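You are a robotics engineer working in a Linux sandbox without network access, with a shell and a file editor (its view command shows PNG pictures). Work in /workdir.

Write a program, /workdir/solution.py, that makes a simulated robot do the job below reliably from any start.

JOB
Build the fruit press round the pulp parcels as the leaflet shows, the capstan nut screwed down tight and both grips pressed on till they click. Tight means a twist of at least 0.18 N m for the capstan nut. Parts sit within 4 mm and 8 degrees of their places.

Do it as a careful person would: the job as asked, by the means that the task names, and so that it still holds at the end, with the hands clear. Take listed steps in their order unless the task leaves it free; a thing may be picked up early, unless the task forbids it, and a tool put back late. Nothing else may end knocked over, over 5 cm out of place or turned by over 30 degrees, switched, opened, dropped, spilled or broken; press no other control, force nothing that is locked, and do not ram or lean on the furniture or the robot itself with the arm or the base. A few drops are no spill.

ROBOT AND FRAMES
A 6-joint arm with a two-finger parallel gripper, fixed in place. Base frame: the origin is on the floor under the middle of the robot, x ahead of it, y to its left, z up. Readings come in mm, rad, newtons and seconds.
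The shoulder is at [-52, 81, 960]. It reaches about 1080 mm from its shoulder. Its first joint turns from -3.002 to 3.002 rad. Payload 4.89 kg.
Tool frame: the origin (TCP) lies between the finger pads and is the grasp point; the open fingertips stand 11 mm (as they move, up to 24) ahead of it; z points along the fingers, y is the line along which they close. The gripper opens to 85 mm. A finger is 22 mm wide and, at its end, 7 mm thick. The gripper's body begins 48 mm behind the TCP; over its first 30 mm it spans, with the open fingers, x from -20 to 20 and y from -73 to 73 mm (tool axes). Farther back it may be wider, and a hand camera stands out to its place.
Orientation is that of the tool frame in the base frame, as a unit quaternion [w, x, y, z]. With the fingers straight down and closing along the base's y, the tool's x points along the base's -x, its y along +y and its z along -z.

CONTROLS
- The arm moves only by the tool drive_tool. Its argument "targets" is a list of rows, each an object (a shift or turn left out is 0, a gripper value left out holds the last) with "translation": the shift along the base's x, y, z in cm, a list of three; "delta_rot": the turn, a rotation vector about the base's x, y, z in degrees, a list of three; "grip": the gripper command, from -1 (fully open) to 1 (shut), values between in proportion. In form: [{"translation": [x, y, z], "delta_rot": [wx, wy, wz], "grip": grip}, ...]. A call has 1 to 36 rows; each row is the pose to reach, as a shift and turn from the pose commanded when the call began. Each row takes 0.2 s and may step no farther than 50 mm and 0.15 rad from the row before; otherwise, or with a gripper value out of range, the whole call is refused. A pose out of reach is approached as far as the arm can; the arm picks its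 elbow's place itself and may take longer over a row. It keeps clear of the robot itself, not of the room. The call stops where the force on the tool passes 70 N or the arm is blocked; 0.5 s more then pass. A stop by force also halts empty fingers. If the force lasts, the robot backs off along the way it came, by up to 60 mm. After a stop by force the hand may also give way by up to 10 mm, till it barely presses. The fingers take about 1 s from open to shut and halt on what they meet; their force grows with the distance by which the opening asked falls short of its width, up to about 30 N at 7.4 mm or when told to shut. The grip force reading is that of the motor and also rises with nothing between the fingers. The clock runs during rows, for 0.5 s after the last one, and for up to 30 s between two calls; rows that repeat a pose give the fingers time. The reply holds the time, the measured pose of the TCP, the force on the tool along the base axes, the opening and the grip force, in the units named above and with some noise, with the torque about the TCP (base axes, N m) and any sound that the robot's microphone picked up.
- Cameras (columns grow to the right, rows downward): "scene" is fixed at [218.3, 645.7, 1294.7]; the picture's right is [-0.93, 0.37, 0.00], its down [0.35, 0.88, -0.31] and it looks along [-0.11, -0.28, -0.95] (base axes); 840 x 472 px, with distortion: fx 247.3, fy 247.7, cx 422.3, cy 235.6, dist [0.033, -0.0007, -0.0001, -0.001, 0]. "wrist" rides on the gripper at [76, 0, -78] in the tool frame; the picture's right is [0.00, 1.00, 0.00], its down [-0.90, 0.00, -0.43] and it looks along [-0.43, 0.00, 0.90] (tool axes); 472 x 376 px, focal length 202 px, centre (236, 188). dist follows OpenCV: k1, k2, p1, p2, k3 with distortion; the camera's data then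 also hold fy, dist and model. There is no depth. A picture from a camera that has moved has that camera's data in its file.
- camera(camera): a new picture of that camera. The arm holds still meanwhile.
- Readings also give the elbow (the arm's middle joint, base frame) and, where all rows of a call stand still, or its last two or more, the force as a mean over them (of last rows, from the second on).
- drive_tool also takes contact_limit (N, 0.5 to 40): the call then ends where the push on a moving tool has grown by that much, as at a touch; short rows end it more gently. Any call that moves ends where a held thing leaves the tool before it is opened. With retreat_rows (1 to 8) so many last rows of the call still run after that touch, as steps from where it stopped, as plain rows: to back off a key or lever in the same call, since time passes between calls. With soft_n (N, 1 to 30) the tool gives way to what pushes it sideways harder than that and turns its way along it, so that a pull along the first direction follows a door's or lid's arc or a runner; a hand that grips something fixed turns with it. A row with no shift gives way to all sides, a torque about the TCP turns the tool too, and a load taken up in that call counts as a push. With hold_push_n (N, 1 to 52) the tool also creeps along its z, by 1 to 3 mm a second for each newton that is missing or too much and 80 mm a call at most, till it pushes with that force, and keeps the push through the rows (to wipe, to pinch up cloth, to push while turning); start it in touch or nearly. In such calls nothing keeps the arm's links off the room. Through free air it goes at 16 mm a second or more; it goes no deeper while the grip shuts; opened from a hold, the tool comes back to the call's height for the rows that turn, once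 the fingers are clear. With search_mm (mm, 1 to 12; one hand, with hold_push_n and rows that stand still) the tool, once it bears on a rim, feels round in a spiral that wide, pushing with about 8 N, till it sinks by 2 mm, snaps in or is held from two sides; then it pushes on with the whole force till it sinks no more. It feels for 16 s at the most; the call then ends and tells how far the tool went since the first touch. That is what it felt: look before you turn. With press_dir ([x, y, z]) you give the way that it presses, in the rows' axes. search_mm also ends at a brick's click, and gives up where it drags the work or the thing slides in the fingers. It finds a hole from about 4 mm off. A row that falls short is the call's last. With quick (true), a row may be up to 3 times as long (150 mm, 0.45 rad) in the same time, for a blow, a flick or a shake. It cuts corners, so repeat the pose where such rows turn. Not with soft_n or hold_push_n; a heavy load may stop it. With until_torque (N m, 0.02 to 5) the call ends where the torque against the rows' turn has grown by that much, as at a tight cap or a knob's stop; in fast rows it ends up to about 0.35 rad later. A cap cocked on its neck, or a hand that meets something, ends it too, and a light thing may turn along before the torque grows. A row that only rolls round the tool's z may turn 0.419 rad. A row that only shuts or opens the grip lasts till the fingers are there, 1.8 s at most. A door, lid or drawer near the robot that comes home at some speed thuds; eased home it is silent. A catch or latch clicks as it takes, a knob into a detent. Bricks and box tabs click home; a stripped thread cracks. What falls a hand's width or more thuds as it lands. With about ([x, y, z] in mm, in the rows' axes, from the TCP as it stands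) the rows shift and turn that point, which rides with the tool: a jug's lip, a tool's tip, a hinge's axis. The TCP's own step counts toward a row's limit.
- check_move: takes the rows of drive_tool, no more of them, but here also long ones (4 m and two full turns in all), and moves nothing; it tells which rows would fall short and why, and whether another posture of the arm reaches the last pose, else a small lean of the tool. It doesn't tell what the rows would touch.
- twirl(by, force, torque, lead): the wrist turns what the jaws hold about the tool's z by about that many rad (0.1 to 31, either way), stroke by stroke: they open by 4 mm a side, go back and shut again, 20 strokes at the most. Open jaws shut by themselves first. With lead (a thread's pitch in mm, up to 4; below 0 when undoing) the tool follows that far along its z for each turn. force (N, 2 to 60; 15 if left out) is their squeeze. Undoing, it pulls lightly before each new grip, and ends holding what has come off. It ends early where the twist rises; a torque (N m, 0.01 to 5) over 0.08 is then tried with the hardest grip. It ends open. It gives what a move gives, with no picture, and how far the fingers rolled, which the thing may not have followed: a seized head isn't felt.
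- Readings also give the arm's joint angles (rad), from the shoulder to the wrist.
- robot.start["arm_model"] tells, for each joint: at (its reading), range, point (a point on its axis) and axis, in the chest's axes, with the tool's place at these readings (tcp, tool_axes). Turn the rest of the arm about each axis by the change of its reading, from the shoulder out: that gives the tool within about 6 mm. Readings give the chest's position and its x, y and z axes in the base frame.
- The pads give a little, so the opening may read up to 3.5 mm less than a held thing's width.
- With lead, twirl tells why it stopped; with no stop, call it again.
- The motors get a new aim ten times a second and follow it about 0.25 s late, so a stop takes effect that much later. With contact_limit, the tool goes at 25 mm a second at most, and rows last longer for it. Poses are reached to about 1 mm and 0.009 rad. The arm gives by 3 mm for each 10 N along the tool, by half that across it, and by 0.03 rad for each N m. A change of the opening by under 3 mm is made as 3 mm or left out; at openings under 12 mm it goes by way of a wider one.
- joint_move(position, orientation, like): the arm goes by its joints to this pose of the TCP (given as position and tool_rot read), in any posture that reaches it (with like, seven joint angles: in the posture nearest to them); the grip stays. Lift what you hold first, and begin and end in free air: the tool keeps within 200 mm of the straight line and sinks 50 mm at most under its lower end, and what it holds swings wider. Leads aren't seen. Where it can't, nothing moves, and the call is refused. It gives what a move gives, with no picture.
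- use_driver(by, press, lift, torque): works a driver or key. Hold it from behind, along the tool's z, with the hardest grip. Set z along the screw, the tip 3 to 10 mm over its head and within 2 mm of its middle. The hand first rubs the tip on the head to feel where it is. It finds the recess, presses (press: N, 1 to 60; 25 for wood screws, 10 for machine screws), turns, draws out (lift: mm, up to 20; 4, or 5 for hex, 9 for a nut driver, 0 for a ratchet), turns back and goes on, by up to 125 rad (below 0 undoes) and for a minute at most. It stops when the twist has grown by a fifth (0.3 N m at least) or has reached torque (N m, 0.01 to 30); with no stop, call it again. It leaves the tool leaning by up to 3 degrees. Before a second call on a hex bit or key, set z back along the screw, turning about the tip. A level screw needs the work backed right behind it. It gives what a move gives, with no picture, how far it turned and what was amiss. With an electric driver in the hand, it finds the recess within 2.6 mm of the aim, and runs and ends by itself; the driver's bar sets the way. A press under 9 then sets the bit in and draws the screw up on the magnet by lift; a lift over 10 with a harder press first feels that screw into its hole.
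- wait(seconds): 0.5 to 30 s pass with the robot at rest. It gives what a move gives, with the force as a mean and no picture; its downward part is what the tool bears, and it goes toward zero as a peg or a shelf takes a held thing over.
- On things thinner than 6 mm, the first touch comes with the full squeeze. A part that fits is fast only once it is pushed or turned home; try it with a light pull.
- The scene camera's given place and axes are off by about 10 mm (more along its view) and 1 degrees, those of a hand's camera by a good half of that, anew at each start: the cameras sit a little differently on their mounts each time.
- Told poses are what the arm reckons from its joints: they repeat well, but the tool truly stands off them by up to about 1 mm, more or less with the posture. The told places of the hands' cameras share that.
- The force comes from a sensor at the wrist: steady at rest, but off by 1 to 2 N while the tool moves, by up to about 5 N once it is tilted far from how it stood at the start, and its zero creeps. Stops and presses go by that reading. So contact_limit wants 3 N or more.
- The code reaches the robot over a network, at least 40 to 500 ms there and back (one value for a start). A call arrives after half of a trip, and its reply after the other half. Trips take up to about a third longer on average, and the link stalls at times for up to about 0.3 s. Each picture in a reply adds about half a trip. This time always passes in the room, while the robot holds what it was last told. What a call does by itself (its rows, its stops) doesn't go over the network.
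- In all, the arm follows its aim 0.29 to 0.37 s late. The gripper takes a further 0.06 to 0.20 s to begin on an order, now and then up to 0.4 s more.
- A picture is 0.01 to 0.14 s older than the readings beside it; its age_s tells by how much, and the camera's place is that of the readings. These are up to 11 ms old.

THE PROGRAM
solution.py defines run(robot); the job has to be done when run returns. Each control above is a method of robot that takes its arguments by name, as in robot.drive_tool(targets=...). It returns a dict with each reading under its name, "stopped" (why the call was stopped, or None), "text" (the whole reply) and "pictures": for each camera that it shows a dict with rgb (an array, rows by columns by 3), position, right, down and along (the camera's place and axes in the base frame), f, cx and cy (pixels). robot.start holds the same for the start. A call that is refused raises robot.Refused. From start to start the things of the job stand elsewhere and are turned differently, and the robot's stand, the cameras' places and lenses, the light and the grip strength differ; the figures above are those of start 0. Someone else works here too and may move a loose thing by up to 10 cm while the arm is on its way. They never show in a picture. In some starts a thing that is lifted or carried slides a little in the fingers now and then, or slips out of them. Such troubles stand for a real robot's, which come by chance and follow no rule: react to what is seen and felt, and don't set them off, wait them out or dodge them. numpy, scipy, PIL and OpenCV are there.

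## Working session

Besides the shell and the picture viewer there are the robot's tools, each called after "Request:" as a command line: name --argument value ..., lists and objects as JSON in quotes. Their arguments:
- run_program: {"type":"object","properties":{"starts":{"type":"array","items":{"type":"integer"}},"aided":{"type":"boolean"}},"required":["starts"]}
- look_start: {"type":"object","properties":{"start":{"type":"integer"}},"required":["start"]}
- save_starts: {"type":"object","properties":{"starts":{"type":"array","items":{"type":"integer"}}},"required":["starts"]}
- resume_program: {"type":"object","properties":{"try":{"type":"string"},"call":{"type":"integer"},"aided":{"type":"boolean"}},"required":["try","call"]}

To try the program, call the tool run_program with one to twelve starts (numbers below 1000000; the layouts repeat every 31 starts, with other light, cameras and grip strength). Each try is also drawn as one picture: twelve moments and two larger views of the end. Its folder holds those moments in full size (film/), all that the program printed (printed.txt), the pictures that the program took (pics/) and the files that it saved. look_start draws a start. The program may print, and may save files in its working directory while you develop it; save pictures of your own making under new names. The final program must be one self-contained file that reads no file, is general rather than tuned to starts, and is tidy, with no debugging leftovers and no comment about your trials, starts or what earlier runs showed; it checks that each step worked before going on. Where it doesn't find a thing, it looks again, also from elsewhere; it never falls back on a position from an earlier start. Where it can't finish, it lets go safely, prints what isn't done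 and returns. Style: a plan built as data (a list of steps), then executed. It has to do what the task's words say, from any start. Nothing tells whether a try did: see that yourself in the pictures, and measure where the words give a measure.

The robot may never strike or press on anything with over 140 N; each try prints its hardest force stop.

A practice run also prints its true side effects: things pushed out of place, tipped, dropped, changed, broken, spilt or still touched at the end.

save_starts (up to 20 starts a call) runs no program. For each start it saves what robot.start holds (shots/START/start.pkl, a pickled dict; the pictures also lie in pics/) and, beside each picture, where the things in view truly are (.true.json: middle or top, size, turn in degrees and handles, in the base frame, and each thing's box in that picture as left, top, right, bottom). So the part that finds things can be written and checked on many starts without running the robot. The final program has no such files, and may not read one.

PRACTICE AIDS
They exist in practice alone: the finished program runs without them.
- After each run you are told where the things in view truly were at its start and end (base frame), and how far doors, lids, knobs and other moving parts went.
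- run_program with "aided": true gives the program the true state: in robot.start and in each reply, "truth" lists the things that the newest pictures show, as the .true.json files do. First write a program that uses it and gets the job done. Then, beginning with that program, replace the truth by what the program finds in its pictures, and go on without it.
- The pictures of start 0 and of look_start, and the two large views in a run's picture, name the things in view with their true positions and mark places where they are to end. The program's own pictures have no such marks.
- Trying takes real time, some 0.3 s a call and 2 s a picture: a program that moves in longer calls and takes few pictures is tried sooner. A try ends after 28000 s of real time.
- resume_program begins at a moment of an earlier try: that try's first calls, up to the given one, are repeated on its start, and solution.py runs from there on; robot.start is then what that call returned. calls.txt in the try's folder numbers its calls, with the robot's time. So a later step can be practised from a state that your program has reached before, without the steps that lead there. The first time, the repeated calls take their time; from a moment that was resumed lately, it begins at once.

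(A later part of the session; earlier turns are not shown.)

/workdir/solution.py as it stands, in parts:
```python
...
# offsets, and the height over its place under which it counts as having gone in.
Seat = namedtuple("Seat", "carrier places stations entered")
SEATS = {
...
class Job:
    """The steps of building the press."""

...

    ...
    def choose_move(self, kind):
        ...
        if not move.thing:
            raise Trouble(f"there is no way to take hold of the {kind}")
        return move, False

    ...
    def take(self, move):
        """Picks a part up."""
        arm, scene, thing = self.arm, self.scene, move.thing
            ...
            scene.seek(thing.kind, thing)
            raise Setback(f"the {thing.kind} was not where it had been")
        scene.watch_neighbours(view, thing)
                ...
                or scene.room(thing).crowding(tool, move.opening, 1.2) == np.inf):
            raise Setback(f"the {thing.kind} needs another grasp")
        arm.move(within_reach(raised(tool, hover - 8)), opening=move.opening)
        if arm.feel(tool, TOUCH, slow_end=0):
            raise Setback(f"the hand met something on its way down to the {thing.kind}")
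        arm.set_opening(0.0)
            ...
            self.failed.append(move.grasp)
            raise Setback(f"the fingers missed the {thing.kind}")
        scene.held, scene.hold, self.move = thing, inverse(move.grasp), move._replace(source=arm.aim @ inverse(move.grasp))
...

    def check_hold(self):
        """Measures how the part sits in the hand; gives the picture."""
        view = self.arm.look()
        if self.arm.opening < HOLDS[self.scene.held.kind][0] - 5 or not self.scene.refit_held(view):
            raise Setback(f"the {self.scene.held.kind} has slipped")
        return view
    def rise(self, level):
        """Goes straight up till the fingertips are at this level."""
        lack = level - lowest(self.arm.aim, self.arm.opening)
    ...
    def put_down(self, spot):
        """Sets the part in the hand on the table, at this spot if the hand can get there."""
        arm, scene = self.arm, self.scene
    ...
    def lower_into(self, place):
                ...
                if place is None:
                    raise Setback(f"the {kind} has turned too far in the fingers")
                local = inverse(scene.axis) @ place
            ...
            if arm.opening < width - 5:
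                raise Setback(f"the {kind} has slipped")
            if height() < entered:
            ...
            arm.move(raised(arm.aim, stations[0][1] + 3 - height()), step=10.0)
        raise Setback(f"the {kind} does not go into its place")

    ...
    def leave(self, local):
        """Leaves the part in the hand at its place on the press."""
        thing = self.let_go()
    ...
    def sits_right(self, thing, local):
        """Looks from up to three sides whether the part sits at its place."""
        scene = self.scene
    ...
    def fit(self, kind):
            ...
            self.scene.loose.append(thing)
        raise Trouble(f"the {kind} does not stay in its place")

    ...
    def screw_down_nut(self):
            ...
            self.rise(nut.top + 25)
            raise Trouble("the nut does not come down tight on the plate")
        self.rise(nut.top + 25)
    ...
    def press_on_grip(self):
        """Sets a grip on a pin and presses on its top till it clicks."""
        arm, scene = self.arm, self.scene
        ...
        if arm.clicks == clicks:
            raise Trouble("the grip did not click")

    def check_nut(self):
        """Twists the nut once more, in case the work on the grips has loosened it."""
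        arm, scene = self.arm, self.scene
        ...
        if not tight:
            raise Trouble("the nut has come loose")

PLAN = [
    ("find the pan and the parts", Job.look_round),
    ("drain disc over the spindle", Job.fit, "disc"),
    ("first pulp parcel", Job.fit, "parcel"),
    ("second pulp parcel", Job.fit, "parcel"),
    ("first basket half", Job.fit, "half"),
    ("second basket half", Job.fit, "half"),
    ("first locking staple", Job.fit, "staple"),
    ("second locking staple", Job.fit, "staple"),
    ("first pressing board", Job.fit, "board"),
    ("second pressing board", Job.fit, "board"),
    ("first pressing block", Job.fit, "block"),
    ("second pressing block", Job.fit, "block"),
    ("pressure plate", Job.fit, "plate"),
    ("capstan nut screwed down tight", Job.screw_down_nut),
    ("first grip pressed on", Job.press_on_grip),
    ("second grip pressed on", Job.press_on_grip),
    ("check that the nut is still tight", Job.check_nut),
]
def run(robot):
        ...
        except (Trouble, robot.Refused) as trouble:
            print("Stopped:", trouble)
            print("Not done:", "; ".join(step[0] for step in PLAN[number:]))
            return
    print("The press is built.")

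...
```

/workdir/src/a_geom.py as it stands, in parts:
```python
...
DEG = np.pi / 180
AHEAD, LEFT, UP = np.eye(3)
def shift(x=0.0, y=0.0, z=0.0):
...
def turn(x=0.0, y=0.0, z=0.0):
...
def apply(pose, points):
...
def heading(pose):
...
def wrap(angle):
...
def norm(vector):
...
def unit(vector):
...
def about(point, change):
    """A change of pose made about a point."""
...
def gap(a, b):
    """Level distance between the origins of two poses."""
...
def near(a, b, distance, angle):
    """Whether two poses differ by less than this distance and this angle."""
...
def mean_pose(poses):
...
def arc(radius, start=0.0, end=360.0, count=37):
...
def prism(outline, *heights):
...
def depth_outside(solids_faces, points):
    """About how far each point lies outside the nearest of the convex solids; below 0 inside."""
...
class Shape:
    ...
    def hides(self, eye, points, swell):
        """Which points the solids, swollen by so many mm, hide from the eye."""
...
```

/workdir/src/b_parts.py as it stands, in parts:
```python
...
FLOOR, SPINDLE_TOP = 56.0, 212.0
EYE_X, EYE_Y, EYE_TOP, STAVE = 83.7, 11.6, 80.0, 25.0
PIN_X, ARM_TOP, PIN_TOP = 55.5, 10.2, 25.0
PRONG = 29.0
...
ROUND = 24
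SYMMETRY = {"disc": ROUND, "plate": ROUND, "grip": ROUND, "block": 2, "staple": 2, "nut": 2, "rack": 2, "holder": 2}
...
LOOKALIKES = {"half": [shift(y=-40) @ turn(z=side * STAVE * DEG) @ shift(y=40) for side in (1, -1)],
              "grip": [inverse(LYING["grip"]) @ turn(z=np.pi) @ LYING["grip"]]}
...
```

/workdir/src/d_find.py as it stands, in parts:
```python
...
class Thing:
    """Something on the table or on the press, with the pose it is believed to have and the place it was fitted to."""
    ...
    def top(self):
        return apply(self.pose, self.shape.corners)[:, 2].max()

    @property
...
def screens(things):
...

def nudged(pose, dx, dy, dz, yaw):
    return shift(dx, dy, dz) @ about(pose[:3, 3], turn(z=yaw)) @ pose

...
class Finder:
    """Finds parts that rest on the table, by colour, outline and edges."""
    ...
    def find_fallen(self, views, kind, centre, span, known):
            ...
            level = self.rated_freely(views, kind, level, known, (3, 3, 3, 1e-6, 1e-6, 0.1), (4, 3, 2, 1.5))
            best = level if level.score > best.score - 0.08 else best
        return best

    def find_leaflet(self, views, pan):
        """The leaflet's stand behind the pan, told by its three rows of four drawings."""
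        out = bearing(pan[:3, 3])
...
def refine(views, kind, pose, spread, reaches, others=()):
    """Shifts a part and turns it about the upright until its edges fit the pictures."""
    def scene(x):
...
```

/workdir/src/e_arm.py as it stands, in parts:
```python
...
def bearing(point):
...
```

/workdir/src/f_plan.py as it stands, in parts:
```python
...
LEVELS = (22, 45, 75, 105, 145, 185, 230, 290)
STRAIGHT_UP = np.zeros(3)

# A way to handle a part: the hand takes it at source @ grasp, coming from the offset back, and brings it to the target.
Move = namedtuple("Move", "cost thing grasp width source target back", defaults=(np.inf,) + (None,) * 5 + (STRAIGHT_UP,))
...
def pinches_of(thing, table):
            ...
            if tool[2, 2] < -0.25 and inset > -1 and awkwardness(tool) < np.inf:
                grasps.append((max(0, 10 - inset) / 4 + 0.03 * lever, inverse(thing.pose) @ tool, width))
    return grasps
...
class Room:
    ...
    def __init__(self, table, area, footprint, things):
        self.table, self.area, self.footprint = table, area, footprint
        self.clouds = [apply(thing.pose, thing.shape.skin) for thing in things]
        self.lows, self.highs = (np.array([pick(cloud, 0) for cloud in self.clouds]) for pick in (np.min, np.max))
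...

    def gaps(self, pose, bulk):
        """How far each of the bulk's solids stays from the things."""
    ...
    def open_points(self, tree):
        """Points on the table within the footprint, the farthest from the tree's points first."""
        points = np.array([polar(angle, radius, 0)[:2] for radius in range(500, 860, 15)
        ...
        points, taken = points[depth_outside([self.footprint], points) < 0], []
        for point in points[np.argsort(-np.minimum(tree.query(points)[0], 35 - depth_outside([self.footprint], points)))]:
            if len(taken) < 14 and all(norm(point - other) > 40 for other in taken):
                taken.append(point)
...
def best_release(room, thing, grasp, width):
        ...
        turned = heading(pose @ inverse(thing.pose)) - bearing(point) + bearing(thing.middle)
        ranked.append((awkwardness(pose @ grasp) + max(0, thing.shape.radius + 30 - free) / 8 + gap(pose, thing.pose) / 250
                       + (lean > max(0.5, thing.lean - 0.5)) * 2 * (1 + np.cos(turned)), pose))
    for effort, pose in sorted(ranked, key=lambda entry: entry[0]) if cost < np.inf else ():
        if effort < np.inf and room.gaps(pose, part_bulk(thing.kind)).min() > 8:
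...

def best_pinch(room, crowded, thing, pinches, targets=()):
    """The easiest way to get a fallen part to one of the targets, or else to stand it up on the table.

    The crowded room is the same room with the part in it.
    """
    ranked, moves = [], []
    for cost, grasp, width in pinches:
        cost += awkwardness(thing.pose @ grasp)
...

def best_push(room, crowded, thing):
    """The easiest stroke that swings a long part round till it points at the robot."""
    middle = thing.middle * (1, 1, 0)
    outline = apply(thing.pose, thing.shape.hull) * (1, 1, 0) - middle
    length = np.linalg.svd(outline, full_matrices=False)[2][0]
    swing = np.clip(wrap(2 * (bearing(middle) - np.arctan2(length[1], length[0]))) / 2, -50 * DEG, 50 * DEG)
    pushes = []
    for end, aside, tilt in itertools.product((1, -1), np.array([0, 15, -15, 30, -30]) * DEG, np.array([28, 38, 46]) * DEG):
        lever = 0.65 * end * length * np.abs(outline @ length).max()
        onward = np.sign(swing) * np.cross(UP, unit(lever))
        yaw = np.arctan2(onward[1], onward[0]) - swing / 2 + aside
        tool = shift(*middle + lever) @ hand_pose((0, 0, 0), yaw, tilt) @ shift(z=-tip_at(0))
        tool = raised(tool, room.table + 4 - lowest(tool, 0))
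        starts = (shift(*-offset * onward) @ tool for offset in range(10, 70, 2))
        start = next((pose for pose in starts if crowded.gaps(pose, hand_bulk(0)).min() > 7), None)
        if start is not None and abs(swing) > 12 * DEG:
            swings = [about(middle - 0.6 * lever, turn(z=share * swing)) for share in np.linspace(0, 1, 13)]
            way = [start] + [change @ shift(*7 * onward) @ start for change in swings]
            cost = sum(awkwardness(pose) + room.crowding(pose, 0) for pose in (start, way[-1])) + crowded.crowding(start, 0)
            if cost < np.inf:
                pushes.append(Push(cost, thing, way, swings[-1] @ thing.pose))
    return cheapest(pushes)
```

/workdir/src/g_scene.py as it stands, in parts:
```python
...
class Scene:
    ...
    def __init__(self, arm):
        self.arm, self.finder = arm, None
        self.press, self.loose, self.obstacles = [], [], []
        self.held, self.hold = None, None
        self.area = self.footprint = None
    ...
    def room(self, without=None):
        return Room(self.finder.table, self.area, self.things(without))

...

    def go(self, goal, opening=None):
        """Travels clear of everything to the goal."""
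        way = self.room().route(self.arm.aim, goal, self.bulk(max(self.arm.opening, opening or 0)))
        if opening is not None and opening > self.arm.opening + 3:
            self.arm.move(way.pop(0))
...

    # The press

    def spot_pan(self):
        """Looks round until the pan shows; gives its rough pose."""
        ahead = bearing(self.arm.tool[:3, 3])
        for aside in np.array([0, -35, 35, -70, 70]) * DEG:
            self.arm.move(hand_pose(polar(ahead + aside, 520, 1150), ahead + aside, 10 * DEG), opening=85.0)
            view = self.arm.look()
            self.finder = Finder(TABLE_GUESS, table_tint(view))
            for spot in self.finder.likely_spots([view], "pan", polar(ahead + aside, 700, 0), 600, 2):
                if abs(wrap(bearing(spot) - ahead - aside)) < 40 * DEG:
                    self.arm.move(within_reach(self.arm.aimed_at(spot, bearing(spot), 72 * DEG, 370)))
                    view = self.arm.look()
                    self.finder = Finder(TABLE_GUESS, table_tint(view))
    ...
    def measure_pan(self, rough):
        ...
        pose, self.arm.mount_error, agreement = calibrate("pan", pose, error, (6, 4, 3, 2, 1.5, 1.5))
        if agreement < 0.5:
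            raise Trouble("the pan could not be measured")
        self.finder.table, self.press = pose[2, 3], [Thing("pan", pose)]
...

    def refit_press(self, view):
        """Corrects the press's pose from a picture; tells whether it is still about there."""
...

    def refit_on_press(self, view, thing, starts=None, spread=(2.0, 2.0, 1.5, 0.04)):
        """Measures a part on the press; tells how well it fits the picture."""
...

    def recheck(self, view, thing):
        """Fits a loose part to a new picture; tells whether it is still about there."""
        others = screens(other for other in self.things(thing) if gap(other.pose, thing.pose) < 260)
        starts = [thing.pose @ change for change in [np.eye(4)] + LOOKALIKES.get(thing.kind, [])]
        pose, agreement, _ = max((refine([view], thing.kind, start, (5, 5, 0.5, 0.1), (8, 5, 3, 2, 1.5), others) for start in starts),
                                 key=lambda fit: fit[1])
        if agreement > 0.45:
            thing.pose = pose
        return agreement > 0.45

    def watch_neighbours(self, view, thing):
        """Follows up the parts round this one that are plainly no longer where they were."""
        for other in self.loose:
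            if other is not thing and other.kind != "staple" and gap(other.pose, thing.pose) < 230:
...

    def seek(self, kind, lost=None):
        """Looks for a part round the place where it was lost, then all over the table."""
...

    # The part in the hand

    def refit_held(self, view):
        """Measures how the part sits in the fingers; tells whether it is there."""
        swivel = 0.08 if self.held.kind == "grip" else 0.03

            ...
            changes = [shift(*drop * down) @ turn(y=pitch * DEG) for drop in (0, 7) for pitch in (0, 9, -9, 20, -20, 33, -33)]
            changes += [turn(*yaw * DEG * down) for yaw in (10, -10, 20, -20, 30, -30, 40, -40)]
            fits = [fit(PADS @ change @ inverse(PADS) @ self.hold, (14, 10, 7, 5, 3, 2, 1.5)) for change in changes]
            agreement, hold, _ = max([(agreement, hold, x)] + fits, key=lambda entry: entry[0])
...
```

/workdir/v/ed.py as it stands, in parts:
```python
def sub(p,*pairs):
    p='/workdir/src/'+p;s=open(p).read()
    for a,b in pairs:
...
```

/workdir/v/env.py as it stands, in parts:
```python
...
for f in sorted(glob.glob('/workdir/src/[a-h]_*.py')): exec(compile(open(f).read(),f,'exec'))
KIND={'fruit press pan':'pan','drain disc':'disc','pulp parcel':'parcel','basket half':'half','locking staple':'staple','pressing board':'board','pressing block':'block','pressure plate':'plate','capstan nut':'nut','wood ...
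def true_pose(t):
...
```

```bash
cd /workdir && cat v/ed.py && python3 - <<'E'
import sys; sys.path.insert(0,'v')
from ed import *
import os
os.chdir('/workdir')
def sub(f,*pairs):
    s=open(f).read()
    for a,b in pairs:
        assert s.count(a)==1,(s.count(a),a)
        s=s.replace(a,b)
    open(f,'w').write(s)
def between(f,a,b,new):
    s=open(f).read(); i=s.index(a); j=s.index(b,i) if b else len(s)
    open(f,'w').write(s[:i]+new+s[j:])

sub('src/d_find.py',
('''def nudged(pose, dx, dy, dz, yaw):
    return shift(dx, dy, dz) @ about(pose[:3, 3], turn(z=yaw)) @ pose''',
'''def nudged(pose, dx, dy, dz, yaw, roll=0.0, pitch=0.0):
    moved = turn(roll, pitch, yaw) @ pose
    moved[:3, 3] = pose[:3, 3] + (dx, dy, dz)
    return moved'''),
('''            best = level if level.score > best.score - 0.08 else best
        return best
''','''            best = level if level.score > best.score - 0.08 else best
        if best.bottom < self.table + 2.5:
            best.pose = raised(best.pose, self.table - best.bottom)
        return best
'''),
('''        return apply(self.pose, self.shape.corners)[:, 2].max()
''','''        return apply(self.pose, self.shape.hull)[:, 2].max()

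    @property
    def bottom(self):
        return apply(self.pose, self.shape.hull)[:, 2].min()
'''),
('''    """Shifts a part and turns it about the upright until its edges fit the pictures."""''',
 '''    """Shifts a part and turns it (with four spreads, about the upright only) until its edges fit the pictures."""'''))

sub('src/f_plan.py',
('''grasps.append((max(0, 10 - inset) / 4 + 0.03 * lever, inverse''','''grasps.append((max(0, 10 - inset) / 4 + 0.03 * lever + 3 * (width < 8), inverse'''),
('''        """Points on the table within the footprint, the farthest from the tree's points first."""''',
 '''        """Points on the table within the footprint, the roomiest and handiest first."""'''),
('''        for point in points[np.argsort(-np.minimum(tree.query(points)[0], 35 - depth_outside([self.footprint], points)))]:
''','''        rooms = np.minimum(tree.query(points)[0], 35 - depth_outside([self.footprint], points))
        for point in points[np.argsort(np.maximum(0, norm(points - SHOULDER[:2]) - 720) / 6 - rooms)]:
'''),
('''+ gap(pose, thing.pose) / 250
''','''+ gap(pose, thing.pose) / 250
                       + max(0, distance_out(point) - 720) / 80
'''))
between('src/f_plan.py','def best_push(',None,'''def best_push(room, crowded, thing):
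    """The easiest stroke that swings a part round on the table to where it is easier to take."""
    middle = thing.middle * (1, 1, 0)
    outline = apply(thing.pose, thing.shape.hull) * (1, 1, 0) - middle
    length = np.linalg.svd(outline, full_matrices=False)[2][0]
    pushes = []
    for swing, end in itertools.product((SWING, -SWING), (1, -1)):
        lever = 0.65 * end * length * np.abs(outline @ length).max()
        onward = np.sign(swing) * np.cross(UP, unit(lever))
        swings = [about(middle - 0.6 * lever, turn(z=share * swing)) for share in np.linspace(0, 1, 13)]
        target, strokes = swings[-1] @ thing.pose, []
        for aside, tilt in itertools.product(np.array([0, 15, -15, 30, -30]) * DEG, np.array([28, 38, 46]) * DEG):
            yaw = np.arctan2(onward[1], onward[0]) - swing / 2 + aside
            tool = shift(*middle + lever) @ hand_pose((0, 0, 0), yaw, tilt) @ shift(z=-tip_at(0))
            tool = raised(tool, room.table + 4 - lowest(tool, 0))
            starts = (shift(*-offset * onward) @ tool for offset in range(10, 70, 2))
            start = next((pose for pose in starts if crowded.gaps(pose, hand_bulk(0)).min() > 7), None)
            if start is not None:
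                way = [start] + [change @ shift(*7 * onward) @ start for change in swings]
                cost = sum(awkwardness(pose) + room.crowding(pose, 0) for pose in way[::13]) + crowded.crowding(start, 0)
                strokes += [Push(cost + abs(aside), thing, way, target)] if cost < np.inf else []
        if strokes:
            stroke, there = cheapest(strokes), Thing(thing.kind, target)
            squeeze = max(0, 8 - min(room.gaps(change @ thing.pose, part_bulk(thing.kind)).min() for change in swings[4::4]))
            taking = (best_transfer(room, there, None, grasps_of(thing.kind)) if thing.lean < SLIGHT_LEAN
                      else best_pinch(room, room.along_with(there), there, pinches_of(there, room.table)))
            pushes.append(stroke._replace(cost=stroke.cost + squeeze / 2 + min(25, taking.cost)))
    return cheapest(pushes)
''')
sub('src/f_plan.py',
('STRAIGHT_UP = np.zeros(3)\n','STRAIGHT_UP = np.zeros(3)\nSLIGHT_LEAN, SWING = 20 * DEG, 50 * DEG\n'),
('''        self.table, self.area, self.footprint = table, area, footprint
''','''        self.table, self.area, self.footprint, self.things = table, area, footprint, things
'''),
('''    def gaps(self, pose, bulk):''','''    def along_with(self, thing):
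        return Room(self.table, self.area, self.footprint, self.things + [thing])

    def gaps(self, pose, bulk):'''),
('''def best_pinch(room, crowded, thing, pinches, targets=()):
    """The easiest way to get a fallen part to one of the targets, or else to stand it up on the table.

    The crowded room is the same room with the part in it.
    """
    ranked, moves = [], []
''','''def best_pinch(room, thing, pinches, targets=()):
    """The easiest way to get a fallen part to one of the targets, or else to stand it up on the table."""
    crowded, ranked, moves = room.along_with(thing), [], []
'''),
('def best_push(room, crowded, thing):','def best_push(room, thing):'),
('''    middle = thing.middle * (1, 1, 0)
''','''    crowded, middle = room.along_with(thing), thing.middle * (1, 1, 0)
'''),
('best_pinch(room, room.along_with(there), there, pinches','best_pinch(room, there, pinches'))

f='src/g_scene.py'
sub(f,
('''        self.arm, self.finder = arm, None
        self.press, self.loose, self.obstacles = [], [], []
''','''        self.arm, self.finder = arm, Finder(TABLE_GUESS, np.zeros(2))
        self.press, self.loose, self.obstacles, self.lost = [], [], [], []
'''),
('''Room(self.finder.table, self.area, self.things(without))''','''Room(self.finder.table, self.area, self.footprint, self.things(without))'''),
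('''    def go(self, goal, opening=None):
        """Travels clear of everything to the goal."""
        way = self.room().route(self.arm.aim, goal, self.bulk(max(self.arm.opening, opening or 0)))
''','''    def go(self, goal, opening=None, high=False):
        """Travels clear of everything to the goal."""
        bulk = self.bulk(max(self.arm.opening, opening or 0))
        way = self.room().route(self.arm.aim, goal, bulk, self.held is not None and not high)
'''),
('''        if agreement < 0.5:
            raise Trouble("the pan could not be measured")''','''        if agreement < 0.5:
            raise Setback("the pan could not be measured")'''),
('''    # The press

''','''    # The press

    def over_press(self, point):
        return norm(point[:2] - self.axis[:2, 3]) < 100 and point[2] > self.axis[2, 3] + FLOOR - 5

    def on_press(self, kind):
        return [thing for thing in self.press if thing.kind == kind]

    def frame(self, carrier):
        """The frame for the places on the parts of this kind, which follows them where they sit a little off."""
        return mean_pose([thing.pose @ inverse(thing.place) for thing in self.on_press(carrier)])

'''))
between(f,'    def refit_press(self, view):','    def refit_on_press(','''    def refit_press(self, view, spread=(1.5, 1.5, 0.4, 0.015), reaches=(4, 2.5, 1.5)):
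        """Corrects the poses of the press and of each part on it from a picture; tells whether it may still be there."""
        load = [(self.held.shape, view.tool @ self.hold)] if self.held else []

        def poses(x):
            change, own = nudged(self.axis, *x[:4]) @ inverse(self.axis), np.r_[0, 0, 0, x[4:]].reshape(-1, 3)
            return [nudged(change @ thing.pose, dx, dy, 0, yaw) for thing, (dx, dy, yaw) in zip(self.press, own)]

        def scene(x):
            placed = [(thing.shape, pose) for thing, pose in zip(self.press, poses(x))]
            return [(view, view.camera, *entry, [other for other in placed if other is not entry] + load) for entry in placed]

        x, agreement, count = fit_edges(scene, spread + (0.5, 0.5, 0.015) * (len(self.press) - 1), reaches)
        if agreement > 0.3:
            for thing, pose in zip(self.press, poses(x)):
                thing.pose = pose
        return agreement > 0.22 or count < 100

    def follow_press(self):
        """Finds the press again after it has been moved."""
        for aside in np.array([0, 60, -60]) * DEG:
            view = self.overlook(self.axis[:3, 3] + FLOOR * UP, aside, 370)
            if self.refit_press(view):
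                return
            for pan in self.finder.find([view], "pan", self.axis[:3, 3], 150, 1):
                change = pan.pose @ inverse(self.axis)
                for thing in self.press:
                    thing.pose = change @ thing.pose
                self.refit_press(view, (6, 6, 0.4, 0.1), (10, 7, 4, 2.5, 1.5))
        raise Setback("the press was not found again")

''')
between(f,'    def recheck(self, view, thing):','    def watch_neighbours(','''    def recheck(self, view, thing):
        """Fits a loose part to a new picture; tells whether it may still be there."""
        others = screens(other for other in self.things(thing) if gap(other.pose, thing.pose) < 260)
        standing = thing.lean < 0.02
        spread = (5, 5, 0.5, 0.1) if standing else (2, 2, 0.5, 0.06, 0.03, 0.03)
        starts = [thing.pose @ change for change in [np.eye(4)] + LOOKALIKES.get(thing.kind, []) * standing]
        pose, agreement, count = max((refine([view], thing.kind, start, spread, (8, 5, 3, 2, 1.5), others) for start in starts),
                                     key=lambda fit: fit[1])
        if agreement > 0.45:
            thing.pose = pose
        return agreement > (0.45 if standing else 0.3) or count < 20

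''')
between(f,'    def seek(self, kind, lost=None):','    # The part in the hand','''    def mislay(self, thing):
        """Notes that the part has to be found anew."""
        for things in (self.press, self.loose):
            if thing in things:
                things.remove(thing)
                self.lost.append(thing)

    def parts(self, kind):
        """The loose parts of a kind that may be taken next; any that are missing are looked for first."""
        while self.lost:
            self.seek(self.lost[0].kind, [self.lost[0].middle])
            self.lost.pop(0)
        if not any(thing.kind == kind for thing in self.loose):
            self.seek(kind, [])
        things = [thing for thing in self.loose if thing.kind == kind]
        return [thing for thing in things if self.over_press(thing.middle)] or things

    def look_for(self, kind, point):
        """The likeliest such part round the point, from three pictures and, if they leave a doubt, three closer ones."""
        point = np.array([*point[:2], self.finder.table + (100 if norm(point[:2] - self.axis[:2, 3]) < 100 else 20)])
        views = [self.overlook(point, aside * DEG, 290, steep) for aside, steep in ((0, 68), (75, 55), (-75, 55))]
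        if gap(shift(*point), self.axis) < 200:
            self.refit_press(views[0])
        thing = self.finder.find_fallen(views, kind, point, 240, self.things())
        if thing.score > 0.3 and (thing.score < 0.9 or norm(thing.middle[:2] - point[:2]) > 110):
            views = [self.overlook(thing.middle, aside * DEG, 230, steep) for aside, steep in ((0, 80), (110, 58), (-110, 58))]
            closer = self.finder.find_fallen(views, kind, thing.middle, 70, self.things())
            thing = closer if closer.score > thing.score - 0.1 else thing
        return thing, views[0]

    def hiding_places(self, kind):
        """Places all over the table that show the part's colour, then the places that the pan hides."""
        views = self.survey_views(((640, -8, (38, 13, -13, -38)), (860, -2, (-38, -13, 13, 38))))
        for view in views:
            self.finder.blank_out(view, kind, self.things())
        spots = self.finder.likely_spots(views, kind, self.axis[:3, 3], 700, 12, (6, 20, 45))
        yield from spots[depth_outside([self.footprint], spots[:, :2]) < 150][:4]
        yield from apply(self.axis, prism(np.vstack([(0, 0), arc(120, 0, 270, 4)]), 0))

    def seek(self, kind, points):
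        """Looks for a part round these points, then all over the table, whichever way it lies."""
        finds = []
        for point in itertools.chain(points, self.hiding_places(kind)):
            finds.append(self.look_for(kind, point))
            thing, view = max(finds, key=lambda find: find[0].score)
            if thing.score > max(0.6, 0.84 - 0.04 * len(finds)):
                self.loose.append(thing)
                self.watch_neighbours(view, thing)
                return
        raise Trouble(f"a {kind} was not found")

''')
sub(f,('swivel = 0.08 if self.held.kind == "grip" else 0.03','swivel = 0.08 if self.held.shape.radius < 35 else 0.03'),
('''            changes += [turn(*yaw * DEG * down) for yaw in (10, -10, 20, -20, 30, -30, 40, -40)]
''','''            changes += [turn(*yaw * DEG * down) for yaw in (10, -10, 20, -20)]
            changes += [turn(y=pitch * DEG) for pitch in (47, -47, 62, -62, 78, -78)]
'''))
E
cat > src/h_job.py <<'E'


# ---------------------------------------------------------------- the job

def both_sides(pose):
    return [pose, turn(z=np.pi) @ pose]


# The kind of part that carries a part, its places in that frame, the stations on its way down as (outward, upward)
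# offsets, and the height over its place under which it counts as having gone in.
Seat = namedtuple("Seat", "carrier places stations entered")
SEATS = {
    "disc": Seat("pan", [shift(z=FLOOR)], [(0, 163), (0, 0)], 8.0),
    "parcel": Seat("pan", both_sides(shift(0, 35.3, FLOOR + 3.5)), [(5, 66), (2, 7), (0, 0)], 6.0),
    "half": Seat("pan", both_sides(shift(0, 40, FLOOR)), [(3, 93), (1.5, 14), (0.6, 0)], 2.5),
    "staple": Seat("half", both_sides(shift(EYE_X, 0, FLOOR + EYE_TOP - PRONG) @ turn(z=np.pi / 2)), [(0, 36), (0, 0)], 9.0),
    "board": Seat("half", both_sides(shift(0, 29.5, 117.6)), [(9, 32), (0, 29), (0, 0)], 4.0),
    "block": Seat("board", both_sides(shift(24, 0, 147.4) @ turn(z=np.pi / 2)), [(1, 30), (0, 0)], 3.5),
    "plate": Seat("pan", [shift(z=171.7)], [(0, 48), (0, 0)], 6.0),
    "nut": Seat("pan", [shift(z=189.9)], [(0, 30), (0, 0)], 15.5),
    "grip": Seat("nut", both_sides(shift(PIN_X, 0, ARM_TOP)), [(0, 22), (0, 0)], 5.0),
}
TOUCH, FIRM = 6.0, 13.0
NUDGES = [(0, 0), (0, 0), (0, 0)] + [tuple(point) for point in arc(1.8, 0, 300, 6)]
PITCH, TIGHT = 2.0, 0.32
GRIP_PUSHES = (14, 22, 31, 41, 52)


def sits_at(thing, place):
    count = SYMMETRY.get(thing.kind, 1)
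    turned = 0 if count == ROUND else wrap(count * (heading(thing.pose) - heading(place))) / count
    return norm((thing.pose - place)[:3, 3]) < 3.2 and abs(turned) < 6.5 * DEG and thing.pose[2, 2] > np.cos(5 * DEG)


class Job:
    """The steps of building the press."""

    def __init__(self, robot):
        self.arm = Arm(robot)
        self.scene = Scene(self.arm)
        self.part = None  # the part being worked on, whose pose is in doubt after a setback
        self.move = None  # the move being made
        self.failed = []  # the grasps that came to nothing in this step

    def persist(self, action, *arguments):
        """Does a step, with further goes after setbacks."""
        self.failed, setbacks = [], set()
        for _ in range(20):
            try:
                action(self, *arguments)
                self.part = self.move = None
                return
            except Setback as setback:
                setbacks.add(str(setback))
                self.recover()
        raise Trouble("; ".join(sorted(setbacks)))

    def recover(self):
        """Gets back to an empty hand in free air."""
        arm, scene = self.arm, self.scene
        for tries_left in (3, 2, 1, 0):
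            try:
                arm.rest()
                if scene.held and (arm.opening > 2.5 or (self.move.width < 7 and not arm.dropped)):
                    self.put_back() if tries_left else self.let_go()
                elif scene.held:
                    scene.held.pose, scene.held = arm.tool @ scene.hold, None
                elif arm.gripping:
                    arm.set_opening(arm.opening + RELEASE_PLAY)
                self.rise(max(scene.finder.table + 105, lowest(arm.aim, arm.opening) + 20))
                break
            except Setback:
                continue
        if self.move:
            self.failed.append(self.move.grasp)
        scene.mislay(self.part)
        self.part = self.move = None

    # Planning

    def free_places(self, kind):
        places = [self.scene.frame(SEATS[kind].carrier) @ place for place in SEATS[kind].places]
        return [place for place in places if all(gap(thing.pose, place) > 15 for thing in self.scene.on_press(kind))]

    def wary(self, grasps):
        """The grasps, with a higher cost for those that have failed."""
        return [(cost + sum(near(grasp, other, 8, 20 * DEG) for other in self.failed) ** 2, grasp, width)
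                for cost, grasp, width in grasps]

    def ways_to_fit(self, kind):
        """Moves towards fitting a part of this kind, from the most direct one on; some may be empty."""
        scene = self.scene
        rooms = [(thing, scene.room(thing)) for thing in scene.parts(kind)]
        standing = [(thing, room) for thing, room in rooms if thing.lean < SLIGHT_LEAN]
        places = sorted(self.free_places(kind), key=lambda place: -distance_out(place[:3, 3]))
        targets = [pose for place in places[:1 if kind == "grip" else 2] for pose in alike(kind, place)]
        grasps = self.wary(grasps_of(kind))
        seating = [entry for entry in grasps if kind != "nut" or entry[1][2, 2] < -0.999]
        yield cheapest(best_transfer(room, thing, targets, seating) for thing, room in standing)
        pinches = [(thing, room, self.wary(pinches_of(thing, room.table))) for thing, room in rooms]
        if kind == "staple":
            yield cheapest(best_pinch(room, thing, some, targets) for thing, room, some in pinches)
        else:
            yield cheapest(best_detour(room, thing, grasps, room.free_spots(kind), targets, seating) for thing, room in standing)
        yield cheapest(best_pinch(room, thing, some) for thing, room, some in pinches)
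        yield cheapest(best_push(room, thing) for thing, room in rooms if thing.bottom < room.table + 3)
        wanted = rooms[0][0]
        in_front = polar(bearing(wanted.middle), distance_out(wanted.middle) - 70, 0)[:2]
        shunned = np.vstack([in_front + arc(radius) for radius in (30, 60, 90, 120, 150)])
        for other in sorted(scene.loose, key=lambda other: norm(other.middle[:2] - in_front))[:4]:
            if other is not wanted and other.kind != "staple" and other.lean < SLIGHT_LEAN:
                room = scene.room(other)
                yield best_detour(room, other, grasps_of(other.kind), room.free_spots(other.kind, shunned))

    def choose_move(self, kind):
        """The most direct move that is not too hard, else the easiest one."""
        moves = []
        for move in self.ways_to_fit(kind):
            moves.append(move._replace(cost=move.cost + 4 * len(moves)))
            if cheapest(moves).cost < 22 + 8 * len(moves):
                break
        if not cheapest(moves).thing:
            raise Trouble(f"there is no way to take hold of the {kind}")
        return cheapest(moves)

    # Handling

    def reach_for(self, thing, tool, opening, back=STRAIGHT_UP):
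        """Looks at a part once more and brings the hand to this pose by it; gives the correction that was made."""
        arm, scene, planned = self.arm, self.scene, thing.pose
        outside = shift(*back) @ tool
        hover = max(8, thing.top + 22 - lowest(outside, opening))
        wide = scene.room().gaps(raised(outside, hover), hand_bulk(85)).min() > 10
        scene.go(within_reach(raised(outside, hover)), 85.0 if wide else opening)
        view = arm.look()
        if not scene.recheck(view, thing):
            self.part = thing
            raise Setback(f"the {thing.kind} was not where it had been")
        scene.watch_neighbours(view, thing)
        change = thing.pose @ inverse(planned)
        change = raised(change, max(0, scene.finder.table + 2 - lowest(change @ tool, opening)))
        tool, outside = change @ tool, shift(*back) @ change @ tool
        if not near(thing.pose, planned, 7, 0.15) or scene.room(thing).crowding(tool, opening, 1.0, back) == np.inf:
            self.move = None
            raise Setback(f"the {thing.kind} needs another grasp")
        self.part = thing
        arm.move(within_reach(raised(outside, hover - 8)), opening=opening)
        if back.any() and arm.feel(outside, TOUCH, slow_end=0):
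            raise Setback(f"the hand met something on its way down to the {thing.kind}")
        if arm.feel(tool, TOUCH, slow_end=0):
            if back.any():
                arm.move(outside, step=10.0)
            raise Setback(f"the hand met something on its way in to the {thing.kind}")
        return change

    def take(self, move):
        """Picks a part up."""
        arm, scene, thing, self.move = self.arm, self.scene, move.thing, move
        self.reach_for(thing, move.source @ move.grasp, opened(move.width), move.back)
        arm.set_opening(0.0)
        if not move.width - 4.5 < arm.opening < move.width + 6:
            arm.set_opening(opened(move.width))
            arm.move(shift(*move.back) @ arm.aim, step=10.0)
            raise Setback(f"the fingers missed the {thing.kind}")
        scene.held, scene.hold, arm.clicks, arm.dropped = thing, inverse(move.grasp), 0, False
        self.move = move._replace(source=shift(*move.back[:2]) @ arm.aim @ scene.hold)
        if move.back.any() and arm.feel(shift(*move.back) @ arm.aim, FIRM, slow_end=0):
            self.move = move._replace(source=arm.aim @ scene.hold)
            raise Setback(f"the {thing.kind} did not come free")
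        arm.move(within_reach(raised(arm.aim, max(3, 25 - move.back[2]))), step=6.0)
        self.check_hold()

    def check_hold(self):
        """Measures how the part sits in the hand; gives the picture."""
        view = self.arm.look()
        if self.arm.opening < self.move.width - 5 or not self.scene.refit_held(view):
            raise Setback(f"the {self.scene.held.kind} has slipped")
        return view

    def rise(self, level):
        """Goes straight up till the fingertips are at this level."""
        lack = level - lowest(self.arm.aim, self.arm.opening)
        if lack > 0:
            self.arm.move(within_reach(raised(self.arm.aim, lack)), step=10.0)

    def let_go(self):
        """Opens the fingers a little and draws clear of the part."""
        arm, scene = self.arm, self.scene
        thing, scene.held = scene.held, None
        thing.pose = arm.tool @ scene.hold
        arm.set_opening(opened(max(arm.opening, self.move.width), RELEASE_PLAY))
        if withdrawal(arm.aim).any():
            arm.feel(shift(*withdrawal(arm.aim)) @ arm.aim, TOUCH, slow_end=0)
        self.rise(thing.top + 25)
        return thing

    def put_down(self, spot):
        """Sets the part in the hand on the table, at this spot if the hand can get there."""
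        arm, scene = self.arm, self.scene
        thing, room, grasp = scene.held, scene.room(), inverse(scene.hold)
        tool, opening = spot @ grasp, opened(self.move.width, RELEASE_PLAY)
        if awkwardness(tool) + room.crowding(tool, opening, 0.5, withdrawal(tool)) == np.inf:
            spot = best_release(room, thing, grasp, self.move.width)[1]
            if spot is None:
                raise Setback(f"there is no room to put the {thing.kind} down")
        scene.go(within_reach(raised(spot, 25) @ grasp))
        self.check_hold()
        arm.move(raised(spot, 14) @ inverse(scene.hold))
        arm.feel(raised(spot, -3) @ inverse(scene.hold), TOUCH, slow_end=10)
        if arm.dropped:
            raise Setback(f"the {thing.kind} has slipped")
        self.let_go().pose = spot
        if thing.lean > 0.02 or thing.bottom > room.table + 1:
            scene.mislay(thing)

    def put_back(self):
        """Takes the part in the hand back to where it came from."""
        taken_at = self.move.source @ self.move.grasp
        self.scene.go(within_reach(raised(taken_at, 25 + self.scene.held.shape.radius)), high=True)
        self.arm.feel(raised(taken_at, -1), TOUCH, slow_end=12)
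        self.let_go()

    def push(self, push):
        """Swings a part round on the table with the shut fingers."""
        change = self.reach_for(push.thing, push.way[0], 0.0)
        self.arm.follow([change @ pose for pose in push.way[1:]], contact_limit=TOUCH)
        self.arm.move(self.arm.aim @ shift(z=-25), step=10.0)
        self.rise(push.thing.top + 25)
        push.thing.pose = push.target
        self.scene.mislay(push.thing)

    # Fitting

    def lower_into(self, place):
        """Brings the part in the hand down into its place on the press; gives that place in its carrier's frame."""
        arm, scene = self.arm, self.scene
        kind, opening = scene.held.kind, opened(self.move.width, RELEASE_PLAY)
        carrier, _, stations, entered = SEATS[kind]
        local = inverse(scene.frame(carrier)) @ place

        def tool_at(outward, upward, nudge=(0, 0)):
            spot = scene.frame(carrier) @ local
            out = (spot - scene.axis)[:2, 3] / max(1.0, gap(spot, scene.axis))
            return shift(*outward * out + nudge, upward) @ spot @ inverse(scene.hold)

        def height():
            return (arm.tool @ scene.hold - scene.frame(carrier) @ local)[2, 3]

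        scene.go(tool_at(stations[0][0], stations[0][1] + 8))
        for attempt, nudge in enumerate(NUDGES):
            if not scene.refit_press(self.check_hold()):
                scene.press_astray = True
                raise Setback("the press was not where it had been")
            room = scene.room()
            if room.crowding(tool_at(0, 0), opening, 0.3) == np.inf:
                _, place = room.easiest(alike(kind, scene.frame(carrier) @ local), inverse(scene.hold), opening, least=1.0)
                if place is None:
                    raise Setback(f"the {kind} has turned too far in the fingers")
                local = inverse(scene.frame(carrier)) @ place
                scene.go(tool_at(stations[0][0], stations[0][1] + 8))
                continue
            arm.move(tool_at(*stations[0], nudge))
            if not any(arm.feel(tool_at(*station, nudge), TOUCH, slow_end=0) for station in stations[1:-1]):
                arm.feel(tool_at(stations[-1][0], -3, nudge), TOUCH, slow_start=12 if len(stations) == 2 else 6, slow_end=8)
            if not arm.dropped and height() > entered and attempt in (1, 4):
                arm.press_down(FIRM, search_mm=3)
            if not arm.dropped and height() > (entered if kind == "nut" else 2.5):
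                arm.feel(raised(arm.aim, -4 - height()), FIRM, slow_start=6, slow_end=8)
            if arm.dropped or arm.opening < self.move.width - 5:
                raise Setback(f"the {kind} has slipped")
            if height() < entered:
                return local
            arm.move(raised(arm.aim, stations[0][1] + 3 - height()), step=10.0)
        raise Setback(f"the {kind} does not go into its place")

    def bring(self, kind):
        """Fetches a part and lowers it into its place, which it gives in its carrier's frame; the part is still held."""
        for _ in range(8):
            self.part = self.move = None
            move = self.choose_move(kind)
            if isinstance(move, Push):
                self.push(move)
                continue
            self.take(move)
            if self.scene.over_press(move.target[:3, 3]):
                return self.lower_into(move.target)
            self.put_down(move.target)
        raise Setback(f"the {kind} could not be brought to the press")

    def leave(self, local):
        """Leaves the part in the hand at its place on the press."""
        thing = self.let_go()
        thing.pose = self.scene.frame(SEATS[thing.kind].carrier) @ local
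        self.scene.add_to_press(thing, local)
        return thing

    def sits_right(self, thing):
        """Looks from up to three sides whether the part sits at its place."""
        scene = self.scene
        for aside in np.array([0, 65, -65]) * DEG:
            view = scene.overlook(thing.middle, aside, 230)
            scene.refit_press(view)
            place = scene.frame(SEATS[thing.kind].carrier) @ thing.place
            agreement = scene.refit_on_press(view, thing, [place])
            if agreement < 0.55:
                agreement = scene.refit_on_press(view, thing, [raised(place, up) for up in (0, 5, 10, 16)], (4, 4, 3, 0.1))
            if agreement > 0.45 and sits_at(thing, place):
                thing.pose = raised(thing.pose, (place - thing.pose)[2, 3])
                return True
        return False

    def reach_hub(self, nut):
        """Brings the open fingers round the nut's hub, across its arms."""
        def tool():
            return raised(min((pose @ grasps_of("nut")[0][1] for pose in alike("nut", nut.pose)), key=awkwardness), 1)
        self.scene.go(raised(tool(), 65), opened(HOLDS["nut"][0]))
        self.scene.refit_press(self.arm.look())
        self.arm.move(raised(tool(), 30))
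        if self.arm.feel(tool(), TOUCH, slow_end=0):
            raise Setback("the hand met something on its way down to the nut")

    def look_at_nut(self, nut):
        self.rise(nut.top + 25)
        view = self.scene.overlook(nut.middle, near=200)
        self.scene.refit_nut(view, nut)
        self.scene.refit_press(view)
        return self.scene.refit_nut(view, nut)

    # The steps

    def look_round(self):
        self.scene.take_stock(self.scene.measure_pan(self.scene.spot_pan()))

    def fit(self, kind):
        """Puts a part in its place on the press, unless one is found sitting there already."""
        scene = self.scene
        for thing, place in itertools.product(scene.parts(kind), self.free_places(kind)):
            if sits_at(thing, place):
                place = max(alike(kind, place), key=lambda same: same[:3, 0] @ thing.pose[:3, 0])
                thing.pose = shift(*thing.pose[:2, 3], place[2, 3]) @ turn(z=heading(thing.pose))
                scene.add_to_press(thing, inverse(scene.frame(SEATS[kind].carrier)) @ place)
                return
        if not self.sits_right(self.leave(self.bring(kind))):
            raise Setback(f"the {kind} does not stay in its place")

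    def screw_down_nut(self):
        """Sets the nut on the spindle, if it is not there yet, and twirls it till it is tight on the plate."""
        arm, scene = self.arm, self.scene
        for nut in scene.on_press("nut"):
            if not self.look_at_nut(nut):
                self.part = nut
                raise Setback("the nut is not on the spindle")
            self.reach_hub(nut)
        if not scene.on_press("nut"):
            self.bring("nut")
            scene.held.pose = arm.tool @ scene.hold
            scene.add_to_press(scene.held, np.eye(4))
            scene.held = self.part = None
        nut, seat = scene.on_press("nut")[0], (scene.axis @ SEATS["nut"].places[0])[2, 3]
        over_nut = (arm.tool - nut.pose)[2, 3]
        for _ in range(6):
            level = arm.tool[2, 3]
            tight = arm.twirl(by=19, lead=PITCH, torque=TIGHT)
            nut.pose = raised(nut.pose, arm.tool[2, 3] - level)
            seen = scene.refit_nut(arm.look(), nut)
            if not seen or (tight and nut.pose[2, 3] - seat < 3):
                break
            if tight:
                arm.twirl(by=-5, lead=-PITCH)
            else:
                arm.move(raised(arm.aim, min(0, nut.pose[2, 3] + over_nut + 1 - arm.aim[2, 3])))
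        if not (self.look_at_nut(nut) and tight and nut.pose[2, 3] - seat < 3):
            raise Setback("the nut does not come down tight on the plate")

    def press_on_grip(self):
        """Sets a grip on a pin and presses on its top till it clicks."""
        arm, scene = self.arm, self.scene
        grip = self.leave(self.bring("grip"))
        top = np.array([*grip.pose[:2, 3], grip.top])
        tool = hand_pose(top - lowest(FINGERS_DOWN, 0.0) * UP, bearing(top))
        scene.go(raised(tool, 22), 85.0)
        view = arm.look()
        scene.refit_press(view)
        scene.refit_on_press(view, grip)
        tool[:2, 3] = grip.pose[:2, 3]
        arm.set_opening(0.0)
        arm.move(raised(tool, 12))
        touching = arm.feel(raised(tool, -6), TOUCH, slow_end=12)
        for force in GRIP_PUSHES:
            if touching and not arm.clicks:
                arm.press_down(force)
        self.rise(grip.top + 25)
        if not arm.clicks:
            raise Setback("the grip did not click")

    def check_nut(self):
        """Twists the nut once more, in case the work on the grips has loosened it."""
        arm, scene = self.arm, self.scene
        nut = scene.on_press("nut")[0]
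        self.reach_hub(nut)
        arm.set_opening(0.0)
        before = arm.tool
        tight = not arm.follow([arm.aim @ turn(z=0.015 * (row + 1)) for row in range(36)], until_torque=TIGHT)
        for thing in [nut] + scene.on_press("grip"):
            thing.pose = about(nut.pose[:3, 3], turn(z=heading(arm.tool @ inverse(before)))) @ thing.pose
        arm.set_opening(opened(HOLDS["nut"][0], RELEASE_PLAY))
        self.rise(nut.top + 110)
        if not tight:
            raise Setback("the nut has come loose")


PLAN = [
    ("find the pan and the parts", Job.look_round),
    ("drain disc over the spindle", Job.fit, "disc"),
    ("first pulp parcel", Job.fit, "parcel"),
    ("second pulp parcel", Job.fit, "parcel"),
    ("first basket half", Job.fit, "half"),
    ("second basket half", Job.fit, "half"),
    ("first locking staple", Job.fit, "staple"),
    ("second locking staple", Job.fit, "staple"),
    ("first pressing board", Job.fit, "board"),
    ("second pressing board", Job.fit, "board"),
    ("first pressing block", Job.fit, "block"),
    ("second pressing block", Job.fit, "block"),
    ("pressure plate", Job.fit, "plate"),
    ("capstan nut screwed down tight", Job.screw_down_nut),
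    ("first grip pressed on", Job.press_on_grip),
    ("second grip pressed on", Job.press_on_grip),
    ("check that the nut is still tight", Job.check_nut),
]


def run(robot):
    job = Job(robot)
    for number, (_, action, *arguments) in enumerate(PLAN):
        try:
            job.persist(action, *arguments)
        except (Trouble, robot.Refused) as trouble:
            job.recover()
            print("Stopped:", trouble)
            print("Not done:", "; ".join(step[0] for step in PLAN[number:]))
            return
    print("The press is built.")
E
grep -h 'left the tool' runs/024*/log.txt | head -3; grep -h -A3 'search_mm' runs/024_start10/log.txt | head -8; grep -h 'until_torque' runs/024*/log.txt | head -3
```

```text
def sub(p,*pairs):
    p='/workdir/src/'+p;s=open(p).read()
    for a,b in pairs:
        assert a in s,(p,a)
        s=s.replace(a,b)
    open(p,'w').write(s)
def between(p,a,b,new):
    p='/workdir/src/'+p;s=open(p).read();i=s.index(a);j=s.index(b,i) if b else len(s);open(p,'w').write(s[:i]+new+s[j:])
[131 273s]   drive_tool {} z [746.6, 456.1, 1067.0] F [1.2, -1.6, -1.0] T [0.16, 0.09, 0.13] op 0.0 22.8 heard: thud|stopped in row 14: the held thing left the tool; the commanded pose is now the measured one
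[131 273s] !!!!! Setback the arm was stopped: stopped in row 14: the held thing left the tool; the commanded pose is now the measured one
[107 233s]   drive_tool {} z [541.4, 519.5, 861.9] F [-1.3, 0.4, 0.9] T [-0.11, -0.08, -0.13] op 0.0 30.5 stopped in row 5: the held thing left the tool; the commanded pose is now the measured one
[381 841s]   drive_tool {'until_torque': 0.32} z 966.3 F [0.1, 0.5, 1.0] T [-0.03, 0.05, -0.19] op 28.5 37.3 stopped in row 4: the torque grew by the amount asked; the commanded pose is now the measured one
[343 898s]   drive_tool {'until_torque': 0.32} z 967.0 F [-0.4, 1.1, 0.8] T [-0.15, 0.02, -0.03] op 28.3 32.0 stopped in row 4: the torque grew by the amount asked; the commanded pose is now the measured one
[340 783s]   drive_tool {'until_torque': 0.32} z 966.8 F [-0.7, 1.3, 1.9] T [-0.25, -0.06, -0.07] op 28.5 26.9 stopped in row 3: the torque grew by the amount asked; the commanded pose is now the measured one
```

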